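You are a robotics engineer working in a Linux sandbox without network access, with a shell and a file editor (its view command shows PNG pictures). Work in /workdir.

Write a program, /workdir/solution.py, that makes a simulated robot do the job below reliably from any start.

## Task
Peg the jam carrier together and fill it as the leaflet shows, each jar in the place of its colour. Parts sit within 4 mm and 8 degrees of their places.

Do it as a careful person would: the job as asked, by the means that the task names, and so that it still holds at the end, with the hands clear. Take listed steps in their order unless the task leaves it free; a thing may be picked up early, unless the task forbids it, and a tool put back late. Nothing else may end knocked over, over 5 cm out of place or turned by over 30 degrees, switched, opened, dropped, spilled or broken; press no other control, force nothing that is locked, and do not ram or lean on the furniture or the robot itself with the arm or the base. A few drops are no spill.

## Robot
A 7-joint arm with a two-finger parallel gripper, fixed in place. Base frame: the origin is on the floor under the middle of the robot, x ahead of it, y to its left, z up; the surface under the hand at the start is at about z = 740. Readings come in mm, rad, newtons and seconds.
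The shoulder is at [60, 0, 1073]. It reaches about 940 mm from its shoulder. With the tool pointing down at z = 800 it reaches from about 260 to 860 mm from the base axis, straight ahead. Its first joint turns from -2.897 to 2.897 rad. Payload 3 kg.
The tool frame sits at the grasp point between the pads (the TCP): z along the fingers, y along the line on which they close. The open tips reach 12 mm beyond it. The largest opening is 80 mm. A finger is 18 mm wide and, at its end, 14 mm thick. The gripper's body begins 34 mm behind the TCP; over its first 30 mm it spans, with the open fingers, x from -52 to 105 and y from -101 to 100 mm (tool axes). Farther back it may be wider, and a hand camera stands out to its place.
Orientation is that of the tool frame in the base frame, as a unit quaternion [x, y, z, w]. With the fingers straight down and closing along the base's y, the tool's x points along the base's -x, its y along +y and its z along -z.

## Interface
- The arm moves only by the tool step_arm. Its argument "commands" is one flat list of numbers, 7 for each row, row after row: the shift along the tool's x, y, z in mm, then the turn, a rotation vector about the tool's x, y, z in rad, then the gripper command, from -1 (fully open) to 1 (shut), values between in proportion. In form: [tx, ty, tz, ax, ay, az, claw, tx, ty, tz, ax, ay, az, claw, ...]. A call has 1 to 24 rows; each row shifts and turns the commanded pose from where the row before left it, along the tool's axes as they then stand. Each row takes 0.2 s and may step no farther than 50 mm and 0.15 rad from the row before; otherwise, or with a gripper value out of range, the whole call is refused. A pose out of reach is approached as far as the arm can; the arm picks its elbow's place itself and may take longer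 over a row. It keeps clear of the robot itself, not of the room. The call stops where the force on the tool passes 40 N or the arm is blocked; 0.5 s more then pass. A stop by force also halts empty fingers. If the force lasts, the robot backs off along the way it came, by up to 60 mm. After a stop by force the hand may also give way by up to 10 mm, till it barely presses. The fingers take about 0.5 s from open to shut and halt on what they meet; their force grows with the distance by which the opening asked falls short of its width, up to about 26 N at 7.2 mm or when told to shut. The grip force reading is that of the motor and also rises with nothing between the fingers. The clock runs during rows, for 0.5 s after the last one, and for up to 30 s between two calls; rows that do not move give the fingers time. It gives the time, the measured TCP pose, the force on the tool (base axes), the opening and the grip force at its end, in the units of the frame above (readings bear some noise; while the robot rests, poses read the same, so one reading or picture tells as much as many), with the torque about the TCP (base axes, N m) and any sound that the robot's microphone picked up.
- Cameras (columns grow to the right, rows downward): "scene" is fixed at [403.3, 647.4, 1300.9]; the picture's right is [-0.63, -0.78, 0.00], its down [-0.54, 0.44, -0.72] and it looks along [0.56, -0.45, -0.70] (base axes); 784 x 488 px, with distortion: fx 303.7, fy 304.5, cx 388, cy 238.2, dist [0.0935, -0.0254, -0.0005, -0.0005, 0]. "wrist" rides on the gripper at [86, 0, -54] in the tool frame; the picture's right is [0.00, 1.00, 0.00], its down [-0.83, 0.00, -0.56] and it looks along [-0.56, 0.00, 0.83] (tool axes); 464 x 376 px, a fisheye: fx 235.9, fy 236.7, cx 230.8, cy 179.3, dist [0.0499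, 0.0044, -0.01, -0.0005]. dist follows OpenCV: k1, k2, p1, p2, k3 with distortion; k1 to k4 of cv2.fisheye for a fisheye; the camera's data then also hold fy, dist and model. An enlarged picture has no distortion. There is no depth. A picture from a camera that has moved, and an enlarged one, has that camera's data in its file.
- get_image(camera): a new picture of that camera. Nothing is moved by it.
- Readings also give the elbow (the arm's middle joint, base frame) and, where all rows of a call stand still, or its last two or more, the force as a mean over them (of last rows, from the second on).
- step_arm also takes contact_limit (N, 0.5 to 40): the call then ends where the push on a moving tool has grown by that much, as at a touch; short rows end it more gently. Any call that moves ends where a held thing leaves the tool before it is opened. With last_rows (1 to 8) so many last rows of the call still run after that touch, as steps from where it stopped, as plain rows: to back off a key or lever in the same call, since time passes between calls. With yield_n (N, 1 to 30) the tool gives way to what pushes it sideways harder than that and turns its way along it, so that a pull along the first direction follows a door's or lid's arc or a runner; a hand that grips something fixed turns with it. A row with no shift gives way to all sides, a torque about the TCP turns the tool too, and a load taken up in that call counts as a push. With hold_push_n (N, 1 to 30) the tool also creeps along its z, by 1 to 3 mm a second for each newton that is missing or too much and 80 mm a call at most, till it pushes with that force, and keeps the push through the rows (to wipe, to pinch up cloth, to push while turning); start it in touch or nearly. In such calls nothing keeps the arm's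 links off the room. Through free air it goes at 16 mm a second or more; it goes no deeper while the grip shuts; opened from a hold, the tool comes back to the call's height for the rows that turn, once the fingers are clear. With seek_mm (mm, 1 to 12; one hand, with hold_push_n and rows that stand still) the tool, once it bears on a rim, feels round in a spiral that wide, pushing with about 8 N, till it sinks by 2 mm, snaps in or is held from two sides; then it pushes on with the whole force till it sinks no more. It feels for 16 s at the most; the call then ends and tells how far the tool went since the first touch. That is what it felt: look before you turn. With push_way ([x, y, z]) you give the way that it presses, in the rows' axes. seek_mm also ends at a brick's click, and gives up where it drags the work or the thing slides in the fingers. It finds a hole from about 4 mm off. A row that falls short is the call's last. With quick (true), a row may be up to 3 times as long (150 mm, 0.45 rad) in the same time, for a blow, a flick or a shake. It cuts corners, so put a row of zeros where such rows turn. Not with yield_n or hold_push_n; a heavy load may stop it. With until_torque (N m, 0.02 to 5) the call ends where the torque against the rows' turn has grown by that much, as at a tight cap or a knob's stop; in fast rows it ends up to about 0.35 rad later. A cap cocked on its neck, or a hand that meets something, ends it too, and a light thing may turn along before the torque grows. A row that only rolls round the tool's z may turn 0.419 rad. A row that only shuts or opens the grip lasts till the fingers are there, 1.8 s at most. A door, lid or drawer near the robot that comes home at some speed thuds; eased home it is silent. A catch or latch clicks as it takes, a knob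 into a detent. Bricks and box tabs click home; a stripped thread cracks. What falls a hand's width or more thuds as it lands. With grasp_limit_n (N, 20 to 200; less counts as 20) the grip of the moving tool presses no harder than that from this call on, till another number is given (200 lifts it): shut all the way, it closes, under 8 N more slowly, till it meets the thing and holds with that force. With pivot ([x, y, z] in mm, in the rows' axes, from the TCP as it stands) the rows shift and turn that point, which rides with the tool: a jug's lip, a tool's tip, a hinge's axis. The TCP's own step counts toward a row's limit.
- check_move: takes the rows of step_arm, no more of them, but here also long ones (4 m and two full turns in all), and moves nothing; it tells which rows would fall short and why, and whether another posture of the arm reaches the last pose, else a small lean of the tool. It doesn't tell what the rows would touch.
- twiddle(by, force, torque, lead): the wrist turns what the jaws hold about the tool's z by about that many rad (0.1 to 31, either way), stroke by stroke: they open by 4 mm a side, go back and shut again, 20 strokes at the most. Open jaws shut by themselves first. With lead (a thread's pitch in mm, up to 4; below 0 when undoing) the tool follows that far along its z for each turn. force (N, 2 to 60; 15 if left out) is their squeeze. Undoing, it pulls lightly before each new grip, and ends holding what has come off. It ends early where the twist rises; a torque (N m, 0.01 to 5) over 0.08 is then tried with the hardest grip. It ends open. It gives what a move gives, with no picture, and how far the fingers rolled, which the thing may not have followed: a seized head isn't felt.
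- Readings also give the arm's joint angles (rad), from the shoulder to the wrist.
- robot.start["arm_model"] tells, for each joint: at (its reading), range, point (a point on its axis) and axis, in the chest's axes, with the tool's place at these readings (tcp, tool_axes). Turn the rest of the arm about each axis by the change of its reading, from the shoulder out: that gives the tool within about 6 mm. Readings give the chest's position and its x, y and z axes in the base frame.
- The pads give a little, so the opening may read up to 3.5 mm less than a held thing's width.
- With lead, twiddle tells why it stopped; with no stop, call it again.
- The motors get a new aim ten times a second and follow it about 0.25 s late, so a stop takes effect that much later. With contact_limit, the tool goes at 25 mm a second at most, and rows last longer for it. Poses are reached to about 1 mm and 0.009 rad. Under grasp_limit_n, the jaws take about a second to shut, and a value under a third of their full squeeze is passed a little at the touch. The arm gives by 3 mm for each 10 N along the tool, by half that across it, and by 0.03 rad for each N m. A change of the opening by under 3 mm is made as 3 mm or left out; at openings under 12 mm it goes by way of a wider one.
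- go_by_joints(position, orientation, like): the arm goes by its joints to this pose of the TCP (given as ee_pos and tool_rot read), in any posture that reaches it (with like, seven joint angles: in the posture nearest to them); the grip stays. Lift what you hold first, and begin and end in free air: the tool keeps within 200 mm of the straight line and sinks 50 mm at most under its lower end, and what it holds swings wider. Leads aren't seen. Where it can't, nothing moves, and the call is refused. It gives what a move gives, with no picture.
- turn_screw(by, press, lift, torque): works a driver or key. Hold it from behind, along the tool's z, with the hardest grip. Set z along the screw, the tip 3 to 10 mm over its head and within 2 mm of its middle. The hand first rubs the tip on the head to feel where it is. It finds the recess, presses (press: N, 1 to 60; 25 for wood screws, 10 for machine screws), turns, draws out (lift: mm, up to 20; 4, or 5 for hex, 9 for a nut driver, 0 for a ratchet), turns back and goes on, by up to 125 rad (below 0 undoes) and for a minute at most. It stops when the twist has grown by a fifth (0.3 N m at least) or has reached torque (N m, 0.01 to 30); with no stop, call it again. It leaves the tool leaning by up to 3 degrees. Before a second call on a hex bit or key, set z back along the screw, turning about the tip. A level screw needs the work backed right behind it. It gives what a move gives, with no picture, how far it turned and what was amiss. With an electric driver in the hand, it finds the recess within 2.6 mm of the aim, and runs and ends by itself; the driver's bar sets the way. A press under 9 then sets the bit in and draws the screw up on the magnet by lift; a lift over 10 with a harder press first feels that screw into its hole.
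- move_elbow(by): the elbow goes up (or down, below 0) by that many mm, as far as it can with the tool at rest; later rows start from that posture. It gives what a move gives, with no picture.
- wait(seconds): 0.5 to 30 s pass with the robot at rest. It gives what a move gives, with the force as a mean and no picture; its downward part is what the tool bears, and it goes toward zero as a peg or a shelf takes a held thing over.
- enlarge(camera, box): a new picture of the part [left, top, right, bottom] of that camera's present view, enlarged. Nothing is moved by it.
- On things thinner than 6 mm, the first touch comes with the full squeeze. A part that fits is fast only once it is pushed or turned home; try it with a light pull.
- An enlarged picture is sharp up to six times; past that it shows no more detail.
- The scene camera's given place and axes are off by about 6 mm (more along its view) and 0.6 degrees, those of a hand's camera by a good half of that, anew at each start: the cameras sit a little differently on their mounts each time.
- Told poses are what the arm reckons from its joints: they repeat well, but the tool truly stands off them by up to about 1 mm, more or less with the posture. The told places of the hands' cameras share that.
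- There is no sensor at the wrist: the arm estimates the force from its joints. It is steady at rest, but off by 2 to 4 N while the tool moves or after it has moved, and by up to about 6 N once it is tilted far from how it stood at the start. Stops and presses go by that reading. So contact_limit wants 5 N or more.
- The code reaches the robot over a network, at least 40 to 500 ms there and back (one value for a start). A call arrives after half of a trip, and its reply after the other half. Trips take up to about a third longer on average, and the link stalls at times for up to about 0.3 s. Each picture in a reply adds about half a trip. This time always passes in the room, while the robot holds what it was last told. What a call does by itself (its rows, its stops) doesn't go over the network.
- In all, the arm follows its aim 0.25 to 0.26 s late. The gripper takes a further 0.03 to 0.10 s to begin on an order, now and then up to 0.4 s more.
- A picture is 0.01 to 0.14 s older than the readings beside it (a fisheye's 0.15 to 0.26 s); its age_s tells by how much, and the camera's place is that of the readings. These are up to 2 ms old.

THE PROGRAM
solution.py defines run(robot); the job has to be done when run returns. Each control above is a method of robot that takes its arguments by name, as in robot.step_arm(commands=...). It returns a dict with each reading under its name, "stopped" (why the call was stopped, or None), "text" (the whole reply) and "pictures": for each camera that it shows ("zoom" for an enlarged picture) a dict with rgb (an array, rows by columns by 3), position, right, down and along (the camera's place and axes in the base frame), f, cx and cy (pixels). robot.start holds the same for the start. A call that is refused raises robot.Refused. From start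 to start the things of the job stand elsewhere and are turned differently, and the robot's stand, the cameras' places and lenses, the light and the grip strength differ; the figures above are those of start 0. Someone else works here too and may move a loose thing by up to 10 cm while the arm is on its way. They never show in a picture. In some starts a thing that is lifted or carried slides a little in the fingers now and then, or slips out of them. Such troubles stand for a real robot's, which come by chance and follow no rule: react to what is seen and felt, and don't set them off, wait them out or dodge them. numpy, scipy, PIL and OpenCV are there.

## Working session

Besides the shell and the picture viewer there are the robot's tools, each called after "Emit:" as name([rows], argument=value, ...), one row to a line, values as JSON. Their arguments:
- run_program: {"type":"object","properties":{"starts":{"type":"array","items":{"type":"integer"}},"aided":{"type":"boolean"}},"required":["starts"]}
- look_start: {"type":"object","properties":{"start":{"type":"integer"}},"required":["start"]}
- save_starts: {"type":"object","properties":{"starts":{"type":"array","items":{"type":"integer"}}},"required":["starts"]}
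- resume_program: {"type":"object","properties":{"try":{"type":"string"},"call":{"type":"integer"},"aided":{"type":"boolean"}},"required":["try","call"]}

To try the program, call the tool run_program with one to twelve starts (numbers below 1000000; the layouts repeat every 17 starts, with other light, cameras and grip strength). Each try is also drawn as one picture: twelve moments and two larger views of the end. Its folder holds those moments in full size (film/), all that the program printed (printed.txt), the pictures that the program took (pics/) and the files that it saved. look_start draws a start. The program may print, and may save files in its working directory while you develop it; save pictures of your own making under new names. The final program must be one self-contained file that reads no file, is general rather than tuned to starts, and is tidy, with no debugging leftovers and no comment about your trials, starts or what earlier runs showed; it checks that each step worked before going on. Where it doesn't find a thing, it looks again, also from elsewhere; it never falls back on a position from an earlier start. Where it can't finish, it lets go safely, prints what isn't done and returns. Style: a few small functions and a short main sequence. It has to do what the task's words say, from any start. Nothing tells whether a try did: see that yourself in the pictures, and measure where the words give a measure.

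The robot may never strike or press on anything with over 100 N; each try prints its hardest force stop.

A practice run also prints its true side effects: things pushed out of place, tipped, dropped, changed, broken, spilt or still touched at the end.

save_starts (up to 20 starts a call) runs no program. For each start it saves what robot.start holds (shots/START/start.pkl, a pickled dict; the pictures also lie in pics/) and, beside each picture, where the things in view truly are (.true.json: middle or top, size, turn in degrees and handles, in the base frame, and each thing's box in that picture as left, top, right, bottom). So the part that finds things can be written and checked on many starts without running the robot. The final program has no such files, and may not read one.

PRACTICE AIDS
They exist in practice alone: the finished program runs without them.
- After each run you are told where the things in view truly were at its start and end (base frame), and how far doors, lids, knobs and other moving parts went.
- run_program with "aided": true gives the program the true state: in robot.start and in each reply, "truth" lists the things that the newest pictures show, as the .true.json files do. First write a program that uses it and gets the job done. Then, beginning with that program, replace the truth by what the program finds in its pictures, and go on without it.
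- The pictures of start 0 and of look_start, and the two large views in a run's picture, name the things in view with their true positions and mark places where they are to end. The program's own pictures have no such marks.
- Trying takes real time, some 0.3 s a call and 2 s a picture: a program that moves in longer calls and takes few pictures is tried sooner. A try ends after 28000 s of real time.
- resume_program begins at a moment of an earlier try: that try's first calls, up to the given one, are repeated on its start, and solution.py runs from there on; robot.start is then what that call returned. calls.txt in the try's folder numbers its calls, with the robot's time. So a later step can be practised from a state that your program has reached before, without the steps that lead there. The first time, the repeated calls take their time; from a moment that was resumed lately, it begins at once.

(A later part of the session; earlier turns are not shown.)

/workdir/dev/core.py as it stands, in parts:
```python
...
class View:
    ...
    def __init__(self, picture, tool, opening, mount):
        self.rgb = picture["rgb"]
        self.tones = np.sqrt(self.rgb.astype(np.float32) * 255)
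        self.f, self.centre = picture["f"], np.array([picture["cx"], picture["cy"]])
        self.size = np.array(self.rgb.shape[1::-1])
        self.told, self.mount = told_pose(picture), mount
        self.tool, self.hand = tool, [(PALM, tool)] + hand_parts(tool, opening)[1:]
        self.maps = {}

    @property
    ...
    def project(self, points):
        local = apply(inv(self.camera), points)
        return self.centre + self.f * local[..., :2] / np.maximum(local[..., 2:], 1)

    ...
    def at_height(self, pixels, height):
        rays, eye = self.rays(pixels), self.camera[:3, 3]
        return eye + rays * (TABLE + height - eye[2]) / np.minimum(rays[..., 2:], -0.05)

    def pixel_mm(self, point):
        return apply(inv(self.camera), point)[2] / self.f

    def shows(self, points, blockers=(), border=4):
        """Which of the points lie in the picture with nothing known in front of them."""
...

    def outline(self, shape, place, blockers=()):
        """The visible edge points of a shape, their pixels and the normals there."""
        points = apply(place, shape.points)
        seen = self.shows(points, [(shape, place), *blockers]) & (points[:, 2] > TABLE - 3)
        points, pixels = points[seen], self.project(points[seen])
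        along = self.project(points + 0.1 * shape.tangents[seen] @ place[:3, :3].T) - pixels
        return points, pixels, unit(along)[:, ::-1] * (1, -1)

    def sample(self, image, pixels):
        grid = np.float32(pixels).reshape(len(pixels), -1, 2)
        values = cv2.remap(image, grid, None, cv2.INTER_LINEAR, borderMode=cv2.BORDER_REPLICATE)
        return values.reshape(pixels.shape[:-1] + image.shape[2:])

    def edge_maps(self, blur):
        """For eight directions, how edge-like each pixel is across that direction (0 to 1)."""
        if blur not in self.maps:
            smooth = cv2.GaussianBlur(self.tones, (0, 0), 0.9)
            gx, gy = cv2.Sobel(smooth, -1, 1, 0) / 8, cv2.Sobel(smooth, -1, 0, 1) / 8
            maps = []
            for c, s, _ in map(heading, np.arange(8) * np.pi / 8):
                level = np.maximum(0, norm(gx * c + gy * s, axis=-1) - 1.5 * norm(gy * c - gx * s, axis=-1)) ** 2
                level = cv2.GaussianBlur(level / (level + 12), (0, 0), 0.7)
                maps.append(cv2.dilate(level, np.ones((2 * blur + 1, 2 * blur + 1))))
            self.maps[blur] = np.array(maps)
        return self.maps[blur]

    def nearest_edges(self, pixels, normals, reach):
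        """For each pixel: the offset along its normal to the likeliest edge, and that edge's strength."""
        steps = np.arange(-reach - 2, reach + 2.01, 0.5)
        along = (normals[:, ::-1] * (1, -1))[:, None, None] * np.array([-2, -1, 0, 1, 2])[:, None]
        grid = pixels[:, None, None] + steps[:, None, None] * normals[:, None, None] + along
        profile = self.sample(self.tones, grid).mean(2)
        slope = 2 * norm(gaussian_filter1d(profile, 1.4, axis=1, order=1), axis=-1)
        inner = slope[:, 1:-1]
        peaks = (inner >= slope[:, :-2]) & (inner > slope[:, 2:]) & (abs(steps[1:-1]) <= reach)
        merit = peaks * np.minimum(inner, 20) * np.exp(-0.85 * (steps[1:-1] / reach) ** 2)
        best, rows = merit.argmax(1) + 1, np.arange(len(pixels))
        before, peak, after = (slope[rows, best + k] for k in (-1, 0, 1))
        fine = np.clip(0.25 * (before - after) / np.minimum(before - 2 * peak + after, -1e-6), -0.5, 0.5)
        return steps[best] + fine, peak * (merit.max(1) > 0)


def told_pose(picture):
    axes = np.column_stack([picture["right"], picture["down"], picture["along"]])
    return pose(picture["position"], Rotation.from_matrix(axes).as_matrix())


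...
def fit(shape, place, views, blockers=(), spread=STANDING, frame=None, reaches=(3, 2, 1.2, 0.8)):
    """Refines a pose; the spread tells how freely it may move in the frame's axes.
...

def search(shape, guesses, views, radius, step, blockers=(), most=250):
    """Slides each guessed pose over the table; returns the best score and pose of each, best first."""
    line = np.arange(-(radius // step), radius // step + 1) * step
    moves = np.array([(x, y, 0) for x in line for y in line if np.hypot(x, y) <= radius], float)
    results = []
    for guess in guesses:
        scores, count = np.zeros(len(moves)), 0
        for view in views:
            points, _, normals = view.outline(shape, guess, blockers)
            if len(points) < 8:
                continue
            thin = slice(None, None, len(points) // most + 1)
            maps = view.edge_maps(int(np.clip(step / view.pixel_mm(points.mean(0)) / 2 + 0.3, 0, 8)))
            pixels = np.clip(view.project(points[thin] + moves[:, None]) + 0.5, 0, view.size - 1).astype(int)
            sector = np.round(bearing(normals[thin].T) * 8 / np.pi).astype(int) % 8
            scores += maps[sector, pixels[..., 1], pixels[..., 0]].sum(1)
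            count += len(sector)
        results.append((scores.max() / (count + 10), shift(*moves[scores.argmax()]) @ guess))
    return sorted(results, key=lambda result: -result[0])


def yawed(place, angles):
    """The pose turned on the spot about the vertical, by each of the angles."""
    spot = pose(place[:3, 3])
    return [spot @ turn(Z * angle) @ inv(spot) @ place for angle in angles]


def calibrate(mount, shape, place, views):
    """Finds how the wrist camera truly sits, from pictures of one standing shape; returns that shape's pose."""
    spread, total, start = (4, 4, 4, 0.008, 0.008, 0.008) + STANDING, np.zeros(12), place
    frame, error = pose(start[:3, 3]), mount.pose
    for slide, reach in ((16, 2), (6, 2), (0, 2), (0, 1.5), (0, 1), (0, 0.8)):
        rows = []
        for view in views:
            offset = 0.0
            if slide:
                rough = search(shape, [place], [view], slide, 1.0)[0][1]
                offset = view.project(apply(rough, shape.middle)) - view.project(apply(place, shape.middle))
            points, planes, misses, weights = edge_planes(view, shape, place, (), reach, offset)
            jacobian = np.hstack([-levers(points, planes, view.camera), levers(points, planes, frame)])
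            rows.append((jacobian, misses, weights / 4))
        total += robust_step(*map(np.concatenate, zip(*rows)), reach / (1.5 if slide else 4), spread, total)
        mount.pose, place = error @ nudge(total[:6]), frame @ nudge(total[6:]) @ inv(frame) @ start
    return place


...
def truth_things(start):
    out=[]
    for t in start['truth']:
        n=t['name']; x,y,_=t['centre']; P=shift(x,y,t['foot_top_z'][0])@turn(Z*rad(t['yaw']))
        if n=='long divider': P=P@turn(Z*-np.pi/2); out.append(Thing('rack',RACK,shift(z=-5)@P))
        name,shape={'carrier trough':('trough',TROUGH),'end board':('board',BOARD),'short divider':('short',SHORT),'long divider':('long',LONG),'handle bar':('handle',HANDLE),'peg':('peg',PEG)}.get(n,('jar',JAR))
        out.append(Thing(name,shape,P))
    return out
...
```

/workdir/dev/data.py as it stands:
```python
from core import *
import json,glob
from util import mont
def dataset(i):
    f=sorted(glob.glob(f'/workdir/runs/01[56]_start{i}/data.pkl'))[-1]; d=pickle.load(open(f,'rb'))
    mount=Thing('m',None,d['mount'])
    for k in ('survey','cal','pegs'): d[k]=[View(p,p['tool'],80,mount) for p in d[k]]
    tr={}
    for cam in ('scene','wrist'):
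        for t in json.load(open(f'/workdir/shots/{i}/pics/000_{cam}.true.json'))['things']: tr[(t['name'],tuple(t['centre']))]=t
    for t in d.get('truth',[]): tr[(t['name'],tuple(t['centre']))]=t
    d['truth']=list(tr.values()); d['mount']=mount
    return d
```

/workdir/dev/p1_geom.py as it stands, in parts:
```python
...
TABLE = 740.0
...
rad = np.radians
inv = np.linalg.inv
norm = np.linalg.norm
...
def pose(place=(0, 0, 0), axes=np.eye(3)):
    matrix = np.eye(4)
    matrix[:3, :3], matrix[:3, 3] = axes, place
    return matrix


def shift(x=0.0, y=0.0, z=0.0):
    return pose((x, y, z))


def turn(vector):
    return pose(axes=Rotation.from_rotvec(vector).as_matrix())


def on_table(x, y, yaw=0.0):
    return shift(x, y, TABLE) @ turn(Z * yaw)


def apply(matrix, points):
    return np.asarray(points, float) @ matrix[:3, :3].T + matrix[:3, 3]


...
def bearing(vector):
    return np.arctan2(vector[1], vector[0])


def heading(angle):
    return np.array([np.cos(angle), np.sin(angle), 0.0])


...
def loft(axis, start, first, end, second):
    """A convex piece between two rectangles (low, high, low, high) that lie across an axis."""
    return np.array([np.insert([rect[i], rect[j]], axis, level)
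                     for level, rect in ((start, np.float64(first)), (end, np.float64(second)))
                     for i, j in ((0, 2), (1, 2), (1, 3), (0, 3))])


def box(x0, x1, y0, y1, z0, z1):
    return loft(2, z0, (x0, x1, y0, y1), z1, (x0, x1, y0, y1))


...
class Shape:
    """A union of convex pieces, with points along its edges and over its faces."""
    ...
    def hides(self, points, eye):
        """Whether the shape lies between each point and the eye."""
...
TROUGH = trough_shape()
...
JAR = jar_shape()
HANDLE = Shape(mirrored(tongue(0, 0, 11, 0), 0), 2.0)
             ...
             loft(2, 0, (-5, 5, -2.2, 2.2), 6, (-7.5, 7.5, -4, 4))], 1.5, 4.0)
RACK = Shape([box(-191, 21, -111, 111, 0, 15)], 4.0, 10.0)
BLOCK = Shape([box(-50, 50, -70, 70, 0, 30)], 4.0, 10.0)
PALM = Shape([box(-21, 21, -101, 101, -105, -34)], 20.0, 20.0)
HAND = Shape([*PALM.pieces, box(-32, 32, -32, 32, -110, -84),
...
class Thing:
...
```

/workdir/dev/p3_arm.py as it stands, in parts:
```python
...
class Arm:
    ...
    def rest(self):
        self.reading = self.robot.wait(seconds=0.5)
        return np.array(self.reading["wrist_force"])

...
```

```bash
cd /workdir/dev; python - <<'E'
s=open('p1_geom.py').read()
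s=s.replace('''RACK = Shape([box(-191, 21, -111, 111, 0, 15)], 4.0, 10.0)
BLOCK = Shape([box(-50, 50, -70, 70, 0, 30)], 4.0, 10.0)
''','''RACK = Shape([box(-104, 104, -110, 110, 0, 16)], 3.0, 10.0)
BLOCK = Shape([box(-62, 62, -44, 44, 0, 26)], 3.0, 8.0)
LEAFLET = Shape([loft(2, 0, (-210, 210, 0, 192), 266, (-210, 210, 152, 155))], 4.0, 14.0)
''')
open('p1_geom.py','w').write(s)
s=open('dbg.py').read()
s=s.replace("shift(z=-5)@P","shift(z=-5)@P@shift(x=-82)")
open('dbg.py','w').write(s)
s=open('p2_view.py').read()
a=s.index('    def edge_maps'); b=s.index('    def nearest_edges')
s=s[:a]+'''    def without(self, things):
        """Which pixels show neither the hand nor any of the things."""
        free = np.ones(self.size[::-1], np.uint8)
        for shape, place in self.hand + [(thing.shape, thing.pose) for thing in things]:
            for piece in self.project(apply(place, shape.pieces)):
                cv2.fillConvexPoly(free, cv2.convexHull(np.int32(np.round(piece))), 0)
        return cv2.erode(free, np.ones((5, 5)), borderValue=0)

'''+s[b:]
s=s.replace("        self.maps = {}\n","")
s=s.replace('''def told_pose(picture):''','''def edge_maps(tones, spread):
    """For eight directions, how edge-like each pixel is across that direction (0 to 1), spread by some pixels."""
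    smooth = cv2.GaussianBlur(tones, (0, 0), 0.9)
    gx, gy = cv2.Sobel(smooth, -1, 1, 0) / 8, cv2.Sobel(smooth, -1, 0, 1) / 8
    xx, xy, yy = (np.einsum("ijk,ijk->ij", a, b) for a, b in ((gx, gx), (gx, gy), (gy, gy)))
    slopes = [np.sqrt(abs(c * c * xx + 2 * c * s * xy + s * s * yy))
              for c, s, _ in np.float32([heading(k * np.pi / 8) for k in range(8)])]
    levels = [np.maximum(0, slopes[k] - 1.5 * slopes[k - 4]) ** 2 for k in range(8)]
    return np.array([cv2.dilate(cv2.GaussianBlur(level / (level + 12), (0, 0), 0.7), np.ones((2 * spread + 1,) * 2))
                     for level in levels])


def sector(normals):
    return np.round(bearing(normals.T) * 8 / np.pi).astype(int) % 8


def told_pose(picture):''')
a=s.index('def search('); b=s.index('def yawed')
s=s[:a]+'''def slides(radius, step, first=X, second=Y):
    """Shifts on a grid within a disc."""
    line = np.arange(-(radius // step), radius // step + 1) * step
    return np.array([a * first + b * second for a in line for b in line if np.hypot(a, b) <= radius])


def search(shape, guesses, views, moves, step, blockers=(), most=200):
    """Tries each guessed pose with each shift; returns each guess at its best shift, best first."""
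    scores, counts = np.zeros((len(guesses), len(moves))), np.full(len(guesses), 10)
    for view in views:
        maps = None
        for k, guess in enumerate(guesses):
            points, _, normals = view.outline(shape, guess, blockers, most)
            if len(points) < 8:
                continue
            if maps is None:
                maps = edge_maps(view.tones, int(np.clip(step / view.pixel_mm(points.mean(0)) / 2 + 0.3, 0, 8)))
            pixels = np.clip(view.project(points + moves[:, None]) + 0.5, 0, view.size - 1).astype(int)
            scores[k] += maps[sector(normals), pixels[..., 1], pixels[..., 0]].sum(1)
            counts[k] += len(points)
    return [shift(*moves[scores[k].argmax()]) @ guesses[k] for k in np.argsort(-scores.max(1) / counts)]


'''+s[b:]
s=s.replace("rough = search(shape, [place], [view], slide, 1.0)[0][1]","rough = search(shape, [place], [view], slides(slide, 1.0), 1.0)[0]")
s=s.replace('''    def outline(self, shape, place, blockers=()):
        """The visible edge points of a shape, their pixels and the normals there."""
        points = apply(place, shape.points)
''','''    def outline(self, shape, place, blockers=(), most=5000):
        """The visible edge points of a shape, their pixels and the normals there."""
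        thin = slice(None, None, len(shape.points) // (2 * most) + 1)
        points = apply(place, shape.points[thin])
''').replace("0.1 * shape.tangents[seen] @","0.1 * shape.tangents[thin][seen] @")
open('p2_view.py','w').write(s)
E
cat > p5_find.py <<'E'


# ---------------------------------------------------------------- finding things

class Chart:
    """Several pictures flattened onto level planes, to scan a stretch of table for shapes."""
    STEP = 4

    def __init__(self, views, centre, radius):
        self.views, line = views, np.arange(-radius, radius, self.STEP / 2, dtype=np.float32)
        self.grid = np.dstack([*np.meshgrid(centre[0] + line, centre[1] + line), np.zeros((len(line),) * 2)])
        self.flat = {}

    def flattened(self, height):
        """For each picture: the pixels on a level, with eight edge maps and a map of dark spots."""
        if height not in self.flat:
            self.flat[height] = []
            for view in self.views:
                pixels = np.float32(view.project(self.grid + (TABLE + height) * Z))
                maps = edge_maps(view.sample(view.tones, pixels), 1)[:, ::2, ::2]
                pixels = pixels[::2, ::2]
                self.flat[height].append((pixels, np.float16([*maps, view.sample(darkness(view), pixels)])))
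        return self.flat[height]

    def layer(self, height, masks):
        total, count = 0.1, 0.4
        for view, mask, (pixels, maps) in zip(self.views, masks, self.flattened(height)):
            free = np.float32(view.sample(mask, pixels))
            total, count = total + maps * free, count + free
        return np.pad(total / count, ((0, 0), (60, 60), (60, 60)))

    def scan(self, marks, rest, yaws, known, count):
        """The best poses for marks (points, and the directions of edges there) where no known thing shows."""
        points, tangents = marks
        masks = [view.without(known) for view in self.views]
        layers = {height: self.layer(height, masks) for height in np.unique(points[:, 2])}
        size = len(self.grid) // 2
        best, angles = np.zeros((2, size, size), np.float32)
        for yaw in yaws:
            cells = np.round(apply(turn(Z * yaw), points) / self.STEP).astype(int) + 60
            maps = np.where(tangents.any(1), sector(apply(turn(Z * (yaw + np.pi / 2)), tangents)), 8)
            score = np.zeros_like(best)
            for (x, y, _), height, k in zip(cells, points[:, 2], maps):
                score += layers[height][k, y:y + size, x:x + size]
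            angles[score > best], best = yaw, np.maximum(best, score)
        peaks = np.argwhere((best == cv2.dilate(best, np.ones((5, 5)))) & (best > 0.3 * len(points)))
        peaks = peaks[np.argsort(-best[tuple(peaks.T)])[:count]]
        self.dbg = best / len(points); self.sc = [round(float(best[y, x]) / len(points), 2) for y, x in peaks]
        return [on_table(*self.grid[2 * y, 2 * x, :2], angles[y, x]) @ rest for y, x in peaks]


def darkness(view):
    """How much darker each pixel is than its surroundings (0 to 1)."""
    light = np.log(cv2.GaussianBlur(np.float32(view.rgb[..., 1]), (0, 0), 0.8) + 4)
    disc = cv2.getStructuringElement(cv2.MORPH_ELLIPSE, (25, 25))
    return np.clip(cv2.morphologyEx(light, cv2.MORPH_BLACKHAT, disc) / 0.5, 0, 1)


def top_edges(shape, rest, most=100):
    """The level edges that show from above when a shape lies so."""
    points, tangents = apply(rest, shape.points), shape.tangents @ rest[:3, :3].T
    seen = ~shape.hides(apply(inv(rest), points + 0.3 * Z), apply(inv(rest), 1e6 * Z))
    keep = np.flatnonzero(seen & (abs(tangents[:, 2]) < 0.01) & (points[:, 2] > 4))
    keep = keep[::len(keep) // most + 1]
    points[:, 2] = np.round(points[:, 2] / 6) * 6
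    return points[keep], tangents[keep]
E
cat p1_geom.py p2_view.py p3_arm.py p4_cell.py p5_find.py dbg.py > core.py
cat > t5.py <<'E'
from data import *
for i in map(int,sys.argv[1:]):
    d=dataset(i); T=truth_things(d); V=d['survey']; t0=time.time()
    c=np.mean([v.at_height(v.centre,0) for v in V],0); ch=Chart(V,c,760); known=[]
    for name,sh,sym,n in (('trough',TROUGH,2,1),('rack',RACK,2,1),('block',BLOCK,2,1),('jar',JAR,0,6),('handle',HANDLE,2,1)):
        m=top_edges(sh,pose()); yaws=np.arange(0,2*np.pi/sym,4/sh.radius) if sym else [0]
        G=ch.scan(m,pose(),yaws,known,n+2); out=[]
        for g in G:
            p=search(sh,yawed(g,rad([-1,0,1]) if sym else [0]),V,slides(4,2),2,[(k.shape,k.pose) for k in known])[0]
            p,sc=fit(sh,p,V,[(k.shape,k.pose) for k in known]); out.append((sc,p))
        tr=[t for t in T if t.name==name]
        print(i,name,ch.sc,[round(float(s),2) for s,_ in out],[int(min([norm((t.pose-p)[:2,3]) for t in tr]+[999])) for _,p in out],round(time.time()-t0,1))
        known+=[Thing(name,sh,p) for s,p in sorted(out,key=lambda o:-o[0])[:n]]
        if name=='rack': known+=[t for t in T if t.name in('board','short','long')]
    G=ch.scan((np.outer([12,24,36,48],Z),np.zeros((4,3))),pose(),[0],known,14)
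    print(i,'peg',ch.sc,[int(min([norm((t.pose-p)[:2,3]) for t in T if t.name=='peg'])) for p in G],round(time.time()-t0,1))
E
python t5.py 7 9 12 14
```

```text
7 trough [0.73, 0.49, 0.45] [0.68, 0.28, 0.24] [0, 298, 299] 2.8
7 rack [0.66, 0.6, 0.52] [0.78, 0.6, 0.3] [1, 22, 222] 3.9
7 block [0.86, 0.59, 0.54] [0.85, 0.33, 0.27] [999, 999, 999] 4.3
7 jar [0.84, 0.81, 0.81, 0.8, 0.71, 0.66, 0.49, 0.47] [0.72, 0.48, 0.42, 0.65, 0.73, 0.46, 0.54, 0.56] [294, 124, 1, 172, 2, 1, 277, 258] 5.6
7 handle [0.62, 0.48, 0.47] [0.75, 0.47, 0.52] [1, 146, 193] 6.5
7 peg [0.93, 0.91, 0.91, 0.91, 0.91, 0.91, 0.91, 0.91, 0.9, 0.89, 0.89, 0.88, 0.88, 0.88] [8, 8, 11, 6, 7, 4, 5, 11, 7, 11, 12, 126, 106, 130] 7.8
9 trough [0.76, 0.48, 0.44] [0.71, 0.17, 0.18] [1, 124, 315] 2.7
9 rack [0.65, 0.51, 0.49] [0.75, 0.29, 0.34] [0, 380, 32] 3.7
9 block [0.85, 0.57, 0.57] [0.92, 0.44, 0.3] [999, 999, 999] 4.2
9 jar [0.84, 0.76, 0.75, 0.75, 0.68, 0.65, 0.5, 0.49] [0.99, 0.71, 0.76, 0.45, 0.77, 0.35, 0.59, 0.49] [238, 137, 142, 4, 2, 3, 592, 357] 5.3
9 handle [0.78, 0.51, 0.49] [0.67, 0.46, 0.42] [1, 430, 435] 6.1
9 peg [0.93, 0.93, 0.92, 0.91, 0.91, 0.91, 0.91, 0.91, 0.91, 0.91, 0.91, 0.91, 0.9, 0.88] [9, 7, 14, 4, 3, 89, 1, 3, 84, 8, 7, 6, 93, 7] 7.3
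12 trough [0.74, 0.5, 0.47] [0.73, 0.2, 0.27] [0, 108, 323] 3.0
12 rack [0.63, 0.59, 0.51] [0.87, 0.61, 0.37] [0, 26, 42] 4.2
12 block [0.86, 0.6, 0.59] [0.95, 0.6, 0.35] [999, 999, 999] 4.6
12 jar [0.82, 0.81, 0.79, 0.77, 0.76, 0.75, 0.52, 0.51] [0.65, 0.7, 0.57, 0.85, 0.69, 0.41, 0.41, 0.38] [88, 153, 122, 0, 1, 2, 294, 213] 5.8
12 handle [0.76, 0.57, 0.55] [0.73, 0.47, 0.46] [1, 26, 28] 6.8
12 peg [0.92, 0.92, 0.91, 0.91, 0.91, 0.91, 0.91, 0.91, 0.91, 0.88, 0.87, 0.87, 0.87, 0.87] [141, 4, 133, 11, 2, 5, 4, 1, 7, 153, 6, 2, 2, 3] 8.1
14 trough [0.74, 0.48, 0.47] [0.76, 0.19, 0.3] [0, 103, 305] 3.1
14 rack [0.66, 0.61, 0.51] [0.84, 0.61, 0.52] [0, 19, 28] 4.3
14 block [0.86, 0.61, 0.56] [0.94, 0.4, 0.32] [999, 999, 999] 4.8
14 jar [0.85, 0.82, 0.8, 0.8, 0.76, 0.65, 0.55, 0.55] [1.0, 0.76, 0.84, 0.76, 0.58, 0.48, 0.68, 0.65] [161, 2, 1, 146, 1, 240, 374, 387] 5.9
14 handle [0.81, 0.62, 0.56] [0.82, 0.54, 0.47] [0, 28, 412] 7.0
14 peg [0.93, 0.93, 0.93, 0.93, 0.93, 0.93, 0.93, 0.93, 0.93, 0.93, 0.93, 0.93, 0.93, 0.93] [106, 161, 150, 155, 144, 122, 128, 133, 196, 111, 117, 139, 172, 166] 8.4
```

```bash
cd /workdir; ls dev; wc -l dev/*.py
```

```text
base.py
core.py
data.py
dbg.py
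e1.py
e2.py
e3.py
e4.py
e5.py
f1.pkl
f1.py
f2.py
p1_geom.py
p2_view.py
p3_arm.py
p4_cell.py
p5_find.py
shapefit.py
t1.py
t2.py
t3.py
t4.py
t5.py
util.py
    35 dev/base.py
   753 dev/core.py
    13 dev/data.py
    27 dev/dbg.py
   121 dev/e1.py
     7 dev/e2.py
    33 dev/e3.py
    38 dev/e4.py
    26 dev/e5.py
     8 dev/f1.py
     8 dev/f2.py
   213 dev/p1_geom.py
   206 dev/p2_view.py
   151 dev/p3_arm.py
    90 dev/p4_cell.py
    66 dev/p5_find.py
   139 dev/shapefit.py
    16 dev/t1.py
    14 dev/t2.py
    10 dev/t3.py
    15 dev/t4.py
    16 dev/t5.py
    61 dev/util.py
  2066 total
```

```bash
cd /workdir/dev; cat p1_geom.py p2_view.py
```

```text
"""Pegs the jam carrier together and fills it, in the order of the leaflet.

Parts are found and measured by fitting their edges in pictures of the wrist camera.
Lengths are in mm, angles in rad; a pose is a 4 x 4 matrix in the base frame.
"""
from itertools import product

import cv2
import numpy as np
from scipy.ndimage import gaussian_filter1d
from scipy.spatial import ConvexHull, KDTree
from scipy.spatial.transform import Rotation

TABLE = 740.0
X, Y, Z = np.eye(3)
rad = np.radians
inv = np.linalg.inv
norm = np.linalg.norm


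# ---------------------------------------------------------------- poses

def pose(place=(0, 0, 0), axes=np.eye(3)):
    matrix = np.eye(4)
    matrix[:3, :3], matrix[:3, 3] = axes, place
    return matrix


def shift(x=0.0, y=0.0, z=0.0):
    return pose((x, y, z))


def turn(vector):
    return pose(axes=Rotation.from_rotvec(vector).as_matrix())


def on_table(x, y, yaw=0.0):
    return shift(x, y, TABLE) @ turn(Z * yaw)


def apply(matrix, points):
    return np.asarray(points, float) @ matrix[:3, :3].T + matrix[:3, 3]


def unit(vectors):
    return vectors / (norm(vectors, axis=-1, keepdims=True) + 1e-12)


def rotvec(matrix):
    return Rotation.from_matrix(matrix[:3, :3]).as_rotvec()


def wrap(angle):
    return (angle + np.pi) % (2 * np.pi) - np.pi


def bearing(vector):
    return np.arctan2(vector[1], vector[0])


def heading(angle):
    return np.array([np.cos(angle), np.sin(angle), 0.0])


def blend(a, b, share):
    """The pose that lies that share of the way from a to b."""
    axes = (a @ turn(rotvec(inv(a) @ b) * share))[:3, :3]
    return pose(a[:3, 3] + (b - a)[:3, 3] * share, axes)


# ---------------------------------------------------------------- shapes

def loft(axis, start, first, end, second):
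    """A convex piece between two rectangles (low, high, low, high) that lie across an axis."""
    return np.array([np.insert([rect[i], rect[j]], axis, level)
                     for level, rect in ((start, np.float64(first)), (end, np.float64(second)))
                     for i, j in ((0, 2), (1, 2), (1, 3), (0, 3))])


def box(x0, x1, y0, y1, z0, z1):
    return loft(2, z0, (x0, x1, y0, y1), z1, (x0, x1, y0, y1))


def mirrored(pieces, axis):
    return pieces + [piece * (1 - 2 * np.eye(3)[axis]) for piece in pieces]


def tongue(start, y, half, z):
    """A chamfered tenon with a peg hole, as on the trough and at the ends of the handle."""
    low, high, top = y - half, y + half, z + 12
    return [box(start, 114.5, low, high, z, top), box(130.5, 142.5, low, high, z, top),
            box(114.5, 130.5, low, y - 4.5, z, top), box(114.5, 130.5, y + 4.5, high, z, top),
            loft(0, 142.5, (low, high, z, top), 146, (low + 2, high - 2, z + 1.8, top - 1.8))]


class Shape:
    """A union of convex pieces, with points along its edges and over its faces."""
    EDGES = ((0, 1), (1, 2), (2, 3), (3, 0), (4, 5), (5, 6), (6, 7), (7, 4),
             (0, 4), (1, 5), (2, 6), (3, 7))
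    FACES = np.array([(0, 1, 2, 3), (4, 5, 6, 7), (0, 1, 5, 4), (1, 2, 6, 5), (2, 3, 7, 6), (3, 0, 4, 7)])

    def __init__(self, pieces, step=3.0, mesh=5.0):
        self.pieces = np.array(pieces)
        self.corners = self.pieces.reshape(-1, 3)
        self.bounds = np.array([self.corners.min(0), self.corners.max(0)])
        self.middle = self.bounds.mean(0)
        self.radius = norm(self.corners - self.middle, axis=1).max()
        faces = self.pieces[:, self.FACES]
        normals = unit(np.cross(faces[:, :, 2] - faces[:, :, 0], faces[:, :, 3] - faces[:, :, 1]))
        outward = faces.mean(2) - self.pieces.mean(1)[:, None]
        self.normals = normals * np.sign((normals * outward).sum(-1))[..., None]
        self.offsets = (self.normals * faces.mean(2)).sum(-1)
        self.points, self.tangents = self.edge_points(step)
        self.skin = np.concatenate([self.face_points(face, mesh) for face in faces.reshape(-1, 4, 3)])
        self.skin = self.skin[self.depth(self.skin) > -1]
        self.skin = self.skin[np.unique(np.round(self.skin / (0.6 * mesh)), axis=0, return_index=True)[1]]

    def edge_points(self, step):
        points, tangents = [], []
        for piece, (i, j) in product(self.pieces, self.EDGES):
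            length = norm(piece[j] - piece[i])
            count = int(min(length, 20 + length / 3) / step + 0.4)
            points += [piece[i] + (piece[j] - piece[i]) * (k + 0.5) / count for k in range(count)]
            tangents += [unit(piece[j] - piece[i])] * count
        points, tangents = np.array(points), np.array(tangents)
        across = unit(np.cross(tangents, (0.31, 0.57, 0.76)))
        angles = (np.arange(24)[:, None, None] + 0.37) * np.pi / 12
        ring = points + 0.2 * (across * np.cos(angles) + np.cross(tangents, across) * np.sin(angles))
        solid = (self.depth(ring) < 0).sum(0)
        real = (solid != 12) & (solid < 23)
        return points[real], tangents[real]

    @staticmethod
    def face_points(face, mesh):
        a, b, c, d = face
        u = np.linspace(0, 1, int(norm(b - a) / mesh) + 2)[:, None, None]
        v = np.linspace(0, 1, int(norm(d - a) / mesh) + 2)[None, :, None]
        return ((a + (b - a) * u) * (1 - v) + (d + (c - d) * u) * v).reshape(-1, 3)

    def heights(self, points):
        flat = points @ self.normals.reshape(-1, 3).T
        return flat.reshape(points.shape[:-1] + self.offsets.shape) - self.offsets

    def depth(self, points):
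        """How far, at least, points lie outside the shape; below zero inside."""
        return self.heights(points).max(-1).min(-1)

    def hides(self, points, eye):
        """Whether the shape lies between each point and the eye."""
        near = self.heights(points) + 0.05
        slope = self.heights(eye) + 0.05 - near
        cut = -near / np.where(abs(slope) < 1e-9, 1e-9, slope)
        enter = np.where(slope <= -1e-9, cut, 0).max(-1)
        leave = np.where(slope > -1e-9, cut, 1).min(-1)
        return (np.maximum(enter, 0) < np.minimum(leave, 1)).any(-1)


def trough_shape():
    quarter = tongue(102, 45, 13, 12) + [box(38.6, 102, 67, 71, 24, 60)]
    side = mirrored(quarter, 0) + [box(-102, 102, 71, 77, 0, 60), box(-31.4, 31.4, 67, 71, 24, 60)]
    return Shape(mirrored(side, 1) + [box(-102, 102, -71, 71, 12, 24)])


def board_shape():
    strips = [(-77, 77, 0, 11.4), (-31.4, 31.4, 11.4, 24.6), (58.6, 77, 11.4, 24.6), (-77, -58.6, 11.4, 24.6),
              (-77, 77, 24.6, 60), (-21, 21, 100, 131.4), (11.6, 21, 131.4, 144.6),
              (-21, -11.6, 131.4, 144.6), (-21, 21, 144.6, 162)]
    return Shape([box(-6, 6, *strip) for strip in strips] + [loft(2, 60, (-6, 6, -40, 40), 100, (-6, 6, -21, 21))])


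def jar_shape():
    slabs = [apply(turn(Z * k * np.pi / 4), box(-25.4, 25.4, -10.5, 10.5, 0, 65.8)) for k in range(4)]
    shape = Shape(slabs)
    rim = np.array([heading(angle) for angle in np.arange(48) * np.pi / 24])
    shape.points, shape.tangents = rim * 25 + 66 * Z, np.cross(Z, rim)
    return shape


TROUGH = trough_shape()
BOARD = board_shape()
JAR = jar_shape()
HANDLE = Shape(mirrored(tongue(0, 0, 11, 0), 0), 2.0)
SHORT = Shape(mirrored([box(-3, 3, 3.5, 70.4, 18, 36)], 1) + [box(-3, 3, -70.4, 70.4, 0, 18)], 2.0)
LONG = Shape(mirrored([box(-3, 3, 38.5, 101, 0, 18)], 1)
             + [box(-3, 3, -31.5, 31.5, 0, 18), box(-3, 3, -101, 101, 18, 36)], 2.0)
PEG = Shape([box(-7.3, 7.3, -7.3, 7.3, 22, 52.8), box(-7.5, 7.5, -4, 4, 6, 22),
             loft(2, 0, (-5, 5, -2.2, 2.2), 6, (-7.5, 7.5, -4, 4))], 1.5, 4.0)
RACK = Shape([box(-104, 104, -110, 110, 0, 16)], 3.0, 10.0)
BLOCK = Shape([box(-62, 62, -44, 44, 0, 26)], 3.0, 8.0)
LEAFLET = Shape([loft(2, 0, (-210, 210, 0, 192), 266, (-210, 210, 152, 155))], 4.0, 14.0)
PALM = Shape([box(-21, 21, -101, 101, -105, -34)], 20.0, 20.0)
HAND = Shape([*PALM.pieces, box(-32, 32, -32, 32, -110, -84),
              box(-52, -20, -18, 18, -85, -43), box(73, 112, -16, 16, -86, -46),
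              loft(0, 30, (-7, 7, -106, -90), 85, (-7, 7, -84, -68)),
              box(-46, 46, -46, 90, -135, -105), box(-56, 56, -56, 56, -290, -135)], 20.0, 20.0)
FINGER = Shape([box(-9, 9, 0, 14, -10, 11), loft(2, -10, (-10, 10, 3, 16), -22, (-10.5, 10.5, 12, 27)),
                box(-10.5, 10.5, 12, 27, -34, -22)], 3.0, 20.0)


class Thing:
    def __init__(self, name, shape, place):
        self.name, self.shape, self.pose = name, shape, place
        self.seat = None
        self.lost = False

    @property
    def middle(self):
        return apply(self.pose, self.shape.middle)


def hand_parts(tool, opening):
    """The shapes and poses of the gripper's body and fingers."""
    return [(HAND, tool)] + [(FINGER, tool @ turn(Z * side) @ shift(y=opening / 2)) for side in (0, np.pi)]


# ---------------------------------------------------------------- pictures

class View:
    """An enlarged wrist picture, with the tool's pose at the time."""

    def __init__(self, picture, tool, opening, mount):
        self.rgb = picture["rgb"]
        self.tones = np.sqrt(self.rgb.astype(np.float32) * 255)
        self.f, self.centre = picture["f"], np.array([picture["cx"], picture["cy"]])
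        self.size = np.array(self.rgb.shape[1::-1])
        self.told, self.mount = told_pose(picture), mount
        self.tool, self.hand = tool, [(PALM, tool)] + hand_parts(tool, opening)[1:]

    @property
    def camera(self):
        return self.told @ self.mount.pose

    def project(self, points):
        local = apply(inv(self.camera), points)
        return self.centre + self.f * local[..., :2] / np.maximum(local[..., 2:], 1)

    def rays(self, pixels):
        flat = (np.asarray(pixels, float) - self.centre) / self.f
        return unit(np.insert(flat, 2, 1, axis=-1) @ self.camera[:3, :3].T)

    def at_height(self, pixels, height):
        rays, eye = self.rays(pixels), self.camera[:3, 3]
        return eye + rays * (TABLE + height - eye[2]) / np.minimum(rays[..., 2:], -0.05)

    def pixel_mm(self, point):
        return apply(inv(self.camera), point)[2] / self.f

    def shows(self, points, blockers=(), border=4):
        """Which of the points lie in the picture with nothing known in front of them."""
        pixels, eye = self.project(points), self.camera[:3, 3]
        free = ((pixels > border) & (pixels < self.size - 1 - border)).all(-1)
        for shape, place in list(blockers) + self.hand:
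            to_middle, ways = apply(place, shape.middle) - eye, unit(points - eye)
            near = free & (norm(np.cross(ways, to_middle), axis=1) < shape.radius)
            if near.any():
                free[near] = ~shape.hides(apply(inv(place), points[near]), apply(inv(place), eye))
        return free

    def outline(self, shape, place, blockers=(), most=5000):
        """The visible edge points of a shape, their pixels and the normals there."""
        thin = slice(None, None, len(shape.points) // (2 * most) + 1)
        points = apply(place, shape.points[thin])
        seen = self.shows(points, [(shape, place), *blockers]) & (points[:, 2] > TABLE - 3)
        points, pixels = points[seen], self.project(points[seen])
        along = self.project(points + 0.1 * shape.tangents[thin][seen] @ place[:3, :3].T) - pixels
        return points, pixels, unit(along)[:, ::-1] * (1, -1)

    def sample(self, image, pixels):
        grid = np.float32(pixels).reshape(len(pixels), -1, 2)
        values = cv2.remap(image, grid, None, cv2.INTER_LINEAR, borderMode=cv2.BORDER_REPLICATE)
        return values.reshape(pixels.shape[:-1] + image.shape[2:])

    def without(self, things):
        """Which pixels show neither the hand nor any of the things."""
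        free = np.ones(self.size[::-1], np.uint8)
        for shape, place in self.hand + [(thing.shape, thing.pose) for thing in things]:
            for piece in self.project(apply(place, shape.pieces)):
                cv2.fillConvexPoly(free, cv2.convexHull(np.int32(np.round(piece))), 0)
        return cv2.erode(free, np.ones((5, 5)), borderValue=0)

    def nearest_edges(self, pixels, normals, reach):
        """For each pixel: the offset along its normal to the likeliest edge, and that edge's strength."""
        steps = np.arange(-reach - 2, reach + 2.01, 0.5)
        along = (normals[:, ::-1] * (1, -1))[:, None, None] * np.array([-2, -1, 0, 1, 2])[:, None]
        grid = pixels[:, None, None] + steps[:, None, None] * normals[:, None, None] + along
        profile = self.sample(self.tones, grid).mean(2)
        slope = 2 * norm(gaussian_filter1d(profile, 1.4, axis=1, order=1), axis=-1)
        inner = slope[:, 1:-1]
        peaks = (inner >= slope[:, :-2]) & (inner > slope[:, 2:]) & (abs(steps[1:-1]) <= reach)
        merit = peaks * np.minimum(inner, 20) * np.exp(-0.85 * (steps[1:-1] / reach) ** 2)
        best, rows = merit.argmax(1) + 1, np.arange(len(pixels))
        before, peak, after = (slope[rows, best + k] for k in (-1, 0, 1))
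        fine = np.clip(0.25 * (before - after) / np.minimum(before - 2 * peak + after, -1e-6), -0.5, 0.5)
        return steps[best] + fine, peak * (merit.max(1) > 0)


def edge_maps(tones, spread):
    """For eight directions, how edge-like each pixel is across that direction (0 to 1), spread by some pixels."""
    smooth = cv2.GaussianBlur(tones, (0, 0), 0.9)
    gx, gy = cv2.Sobel(smooth, -1, 1, 0) / 8, cv2.Sobel(smooth, -1, 0, 1) / 8
    xx, xy, yy = (np.einsum("ijk,ijk->ij", a, b) for a, b in ((gx, gx), (gx, gy), (gy, gy)))
    slopes = [np.sqrt(abs(c * c * xx + 2 * c * s * xy + s * s * yy))
              for c, s, _ in np.float32([heading(k * np.pi / 8) for k in range(8)])]
    levels = [np.maximum(0, slopes[k] - 1.5 * slopes[k - 4]) ** 2 for k in range(8)]
    return np.array([cv2.dilate(cv2.GaussianBlur(level / (level + 12), (0, 0), 0.7), np.ones((2 * spread + 1,) * 2))
                     for level in levels])


def sector(normals):
    return np.round(bearing(normals.T) * 8 / np.pi).astype(int) % 8


def told_pose(picture):
    axes = np.column_stack([picture["right"], picture["down"], picture["along"]])
    return pose(picture["position"], Rotation.from_matrix(axes).as_matrix())


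def edge_planes(view, shape, place, blockers, reach, offset=0.0):
    """Pairs visible edge points with planes through the camera and the picture's edges."""
    points, pixels, normals = view.outline(shape, place, blockers)
    if len(points) < 4:
        return np.zeros((0, 3)), np.zeros((0, 3)), np.zeros(0), np.zeros(0)
    scale = view.pixel_mm(points.mean(0))
    steps, strength = view.nearest_edges(pixels + offset, normals, max(1.5, reach / scale))
    found = pixels + offset + normals * steps[:, None]
    planes = unit(np.cross(view.rays(found), view.rays(found + normals[:, ::-1] * (1, -1))))
    misses = ((points - view.camera[:3, 3]) * planes).sum(1)
    return points, planes, misses, np.clip((strength - 2) / 6, 0, 1)


def levers(points, planes, frame):
    """How the misses change as the points shift along, and turn about, the axes of a frame."""
    axes = frame[:3, :3]
    return np.hstack([planes @ axes, np.cross(points - frame[:3, 3], planes) @ axes])


def robust_step(jacobian, misses, weights, scale, spread, so_far):
    """A least-squares step that ignores outliers and keeps the total within a prior spread."""
    prior, step = (1.0 / np.asarray(spread, float)) ** 2, np.zeros(len(spread))
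    for widen in (4, 2, 1, 1, 1):
        trust = weights / (1 + ((misses + jacobian @ step) / (scale * widen)) ** 2)
        weighted = jacobian.T * trust
        step = -np.linalg.solve(weighted @ jacobian + np.diag(prior), weighted @ misses + prior * so_far)
    return step


def nudge(step):
    return shift(*step[:3]) @ turn(step[3:6])


STANDING = (20, 20, 1e-3, 1e-5, 1e-5, 0.3)


def fit(shape, place, views, blockers=(), spread=STANDING, frame=None, reaches=(3, 2, 1.2, 0.8)):
    """Refines a pose; the spread tells how freely it may move in the frame's axes.

    Returns the pose and the share of its visible edges that the pictures bear out.
    """
    frame = pose(place[:3, 3]) if frame is None else frame
    start, total = place, np.zeros(6)
    for reach in reaches:
        points, planes, misses, weights = map(np.concatenate, zip(
            *[edge_planes(view, shape, place, blockers, reach) for view in views]))
        if len(points) < 12:
            return start, 0.0
        jacobian = levers(points, planes, frame)
        step = robust_step(jacobian, misses, weights, reach / 4, spread, total)
        total += step
        place = frame @ nudge(total) @ inv(frame) @ start
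    tolerance = max(0.5, 0.8 * views[0].pixel_mm(place[:3, 3]))
    return place, np.mean(weights * (abs(misses + jacobian @ step) < tolerance))


def slides(radius, step, first=X, second=Y):
    """Shifts on a grid within a disc."""
    line = np.arange(-(radius // step), radius // step + 1) * step
    return np.array([a * first + b * second for a in line for b in line if np.hypot(a, b) <= radius])


def search(shape, guesses, views, moves, step, blockers=(), most=200):
    """Tries each guessed pose with each shift; returns each guess at its best shift, best first."""
    scores, counts = np.zeros((len(guesses), len(moves))), np.full(len(guesses), 10)
    for view in views:
        maps = None
        for k, guess in enumerate(guesses):
            points, _, normals = view.outline(shape, guess, blockers, most)
            if len(points) < 8:
                continue
            if maps is None:
                maps = edge_maps(view.tones, int(np.clip(step / view.pixel_mm(points.mean(0)) / 2 + 0.3, 0, 8)))
            pixels = np.clip(view.project(points + moves[:, None]) + 0.5, 0, view.size - 1).astype(int)
            scores[k] += maps[sector(normals), pixels[..., 1], pixels[..., 0]].sum(1)
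            counts[k] += len(points)
    return [shift(*moves[scores[k].argmax()]) @ guesses[k] for k in np.argsort(-scores.max(1) / counts)]


def yawed(place, angles):
    """The pose turned on the spot about the vertical, by each of the angles."""
    spot = pose(place[:3, 3])
    return [spot @ turn(Z * angle) @ inv(spot) @ place for angle in angles]


def calibrate(mount, shape, place, views):
    """Finds how the wrist camera truly sits, from pictures of one standing shape; returns that shape's pose."""
    spread, total, start = (4, 4, 4, 0.008, 0.008, 0.008) + STANDING, np.zeros(12), place
    frame, error = pose(start[:3, 3]), mount.pose
    for slide, reach in ((16, 2), (6, 2), (0, 2), (0, 1.5), (0, 1), (0, 0.8)):
        rows = []
        for view in views:
            offset = 0.0
            if slide:
                rough = search(shape, [place], [view], slides(slide, 1.0), 1.0)[0]
                offset = view.project(apply(rough, shape.middle)) - view.project(apply(place, shape.middle))
            points, planes, misses, weights = edge_planes(view, shape, place, (), reach, offset)
            jacobian = np.hstack([-levers(points, planes, view.camera), levers(points, planes, frame)])
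            rows.append((jacobian, misses, weights / 4))
        total += robust_step(*map(np.concatenate, zip(*rows)), reach / (1.5 if slide else 4), spread, total)
        mount.pose, place = error @ nudge(total[:6]), frame @ nudge(total[6:]) @ inv(frame) @ start
    return place
```

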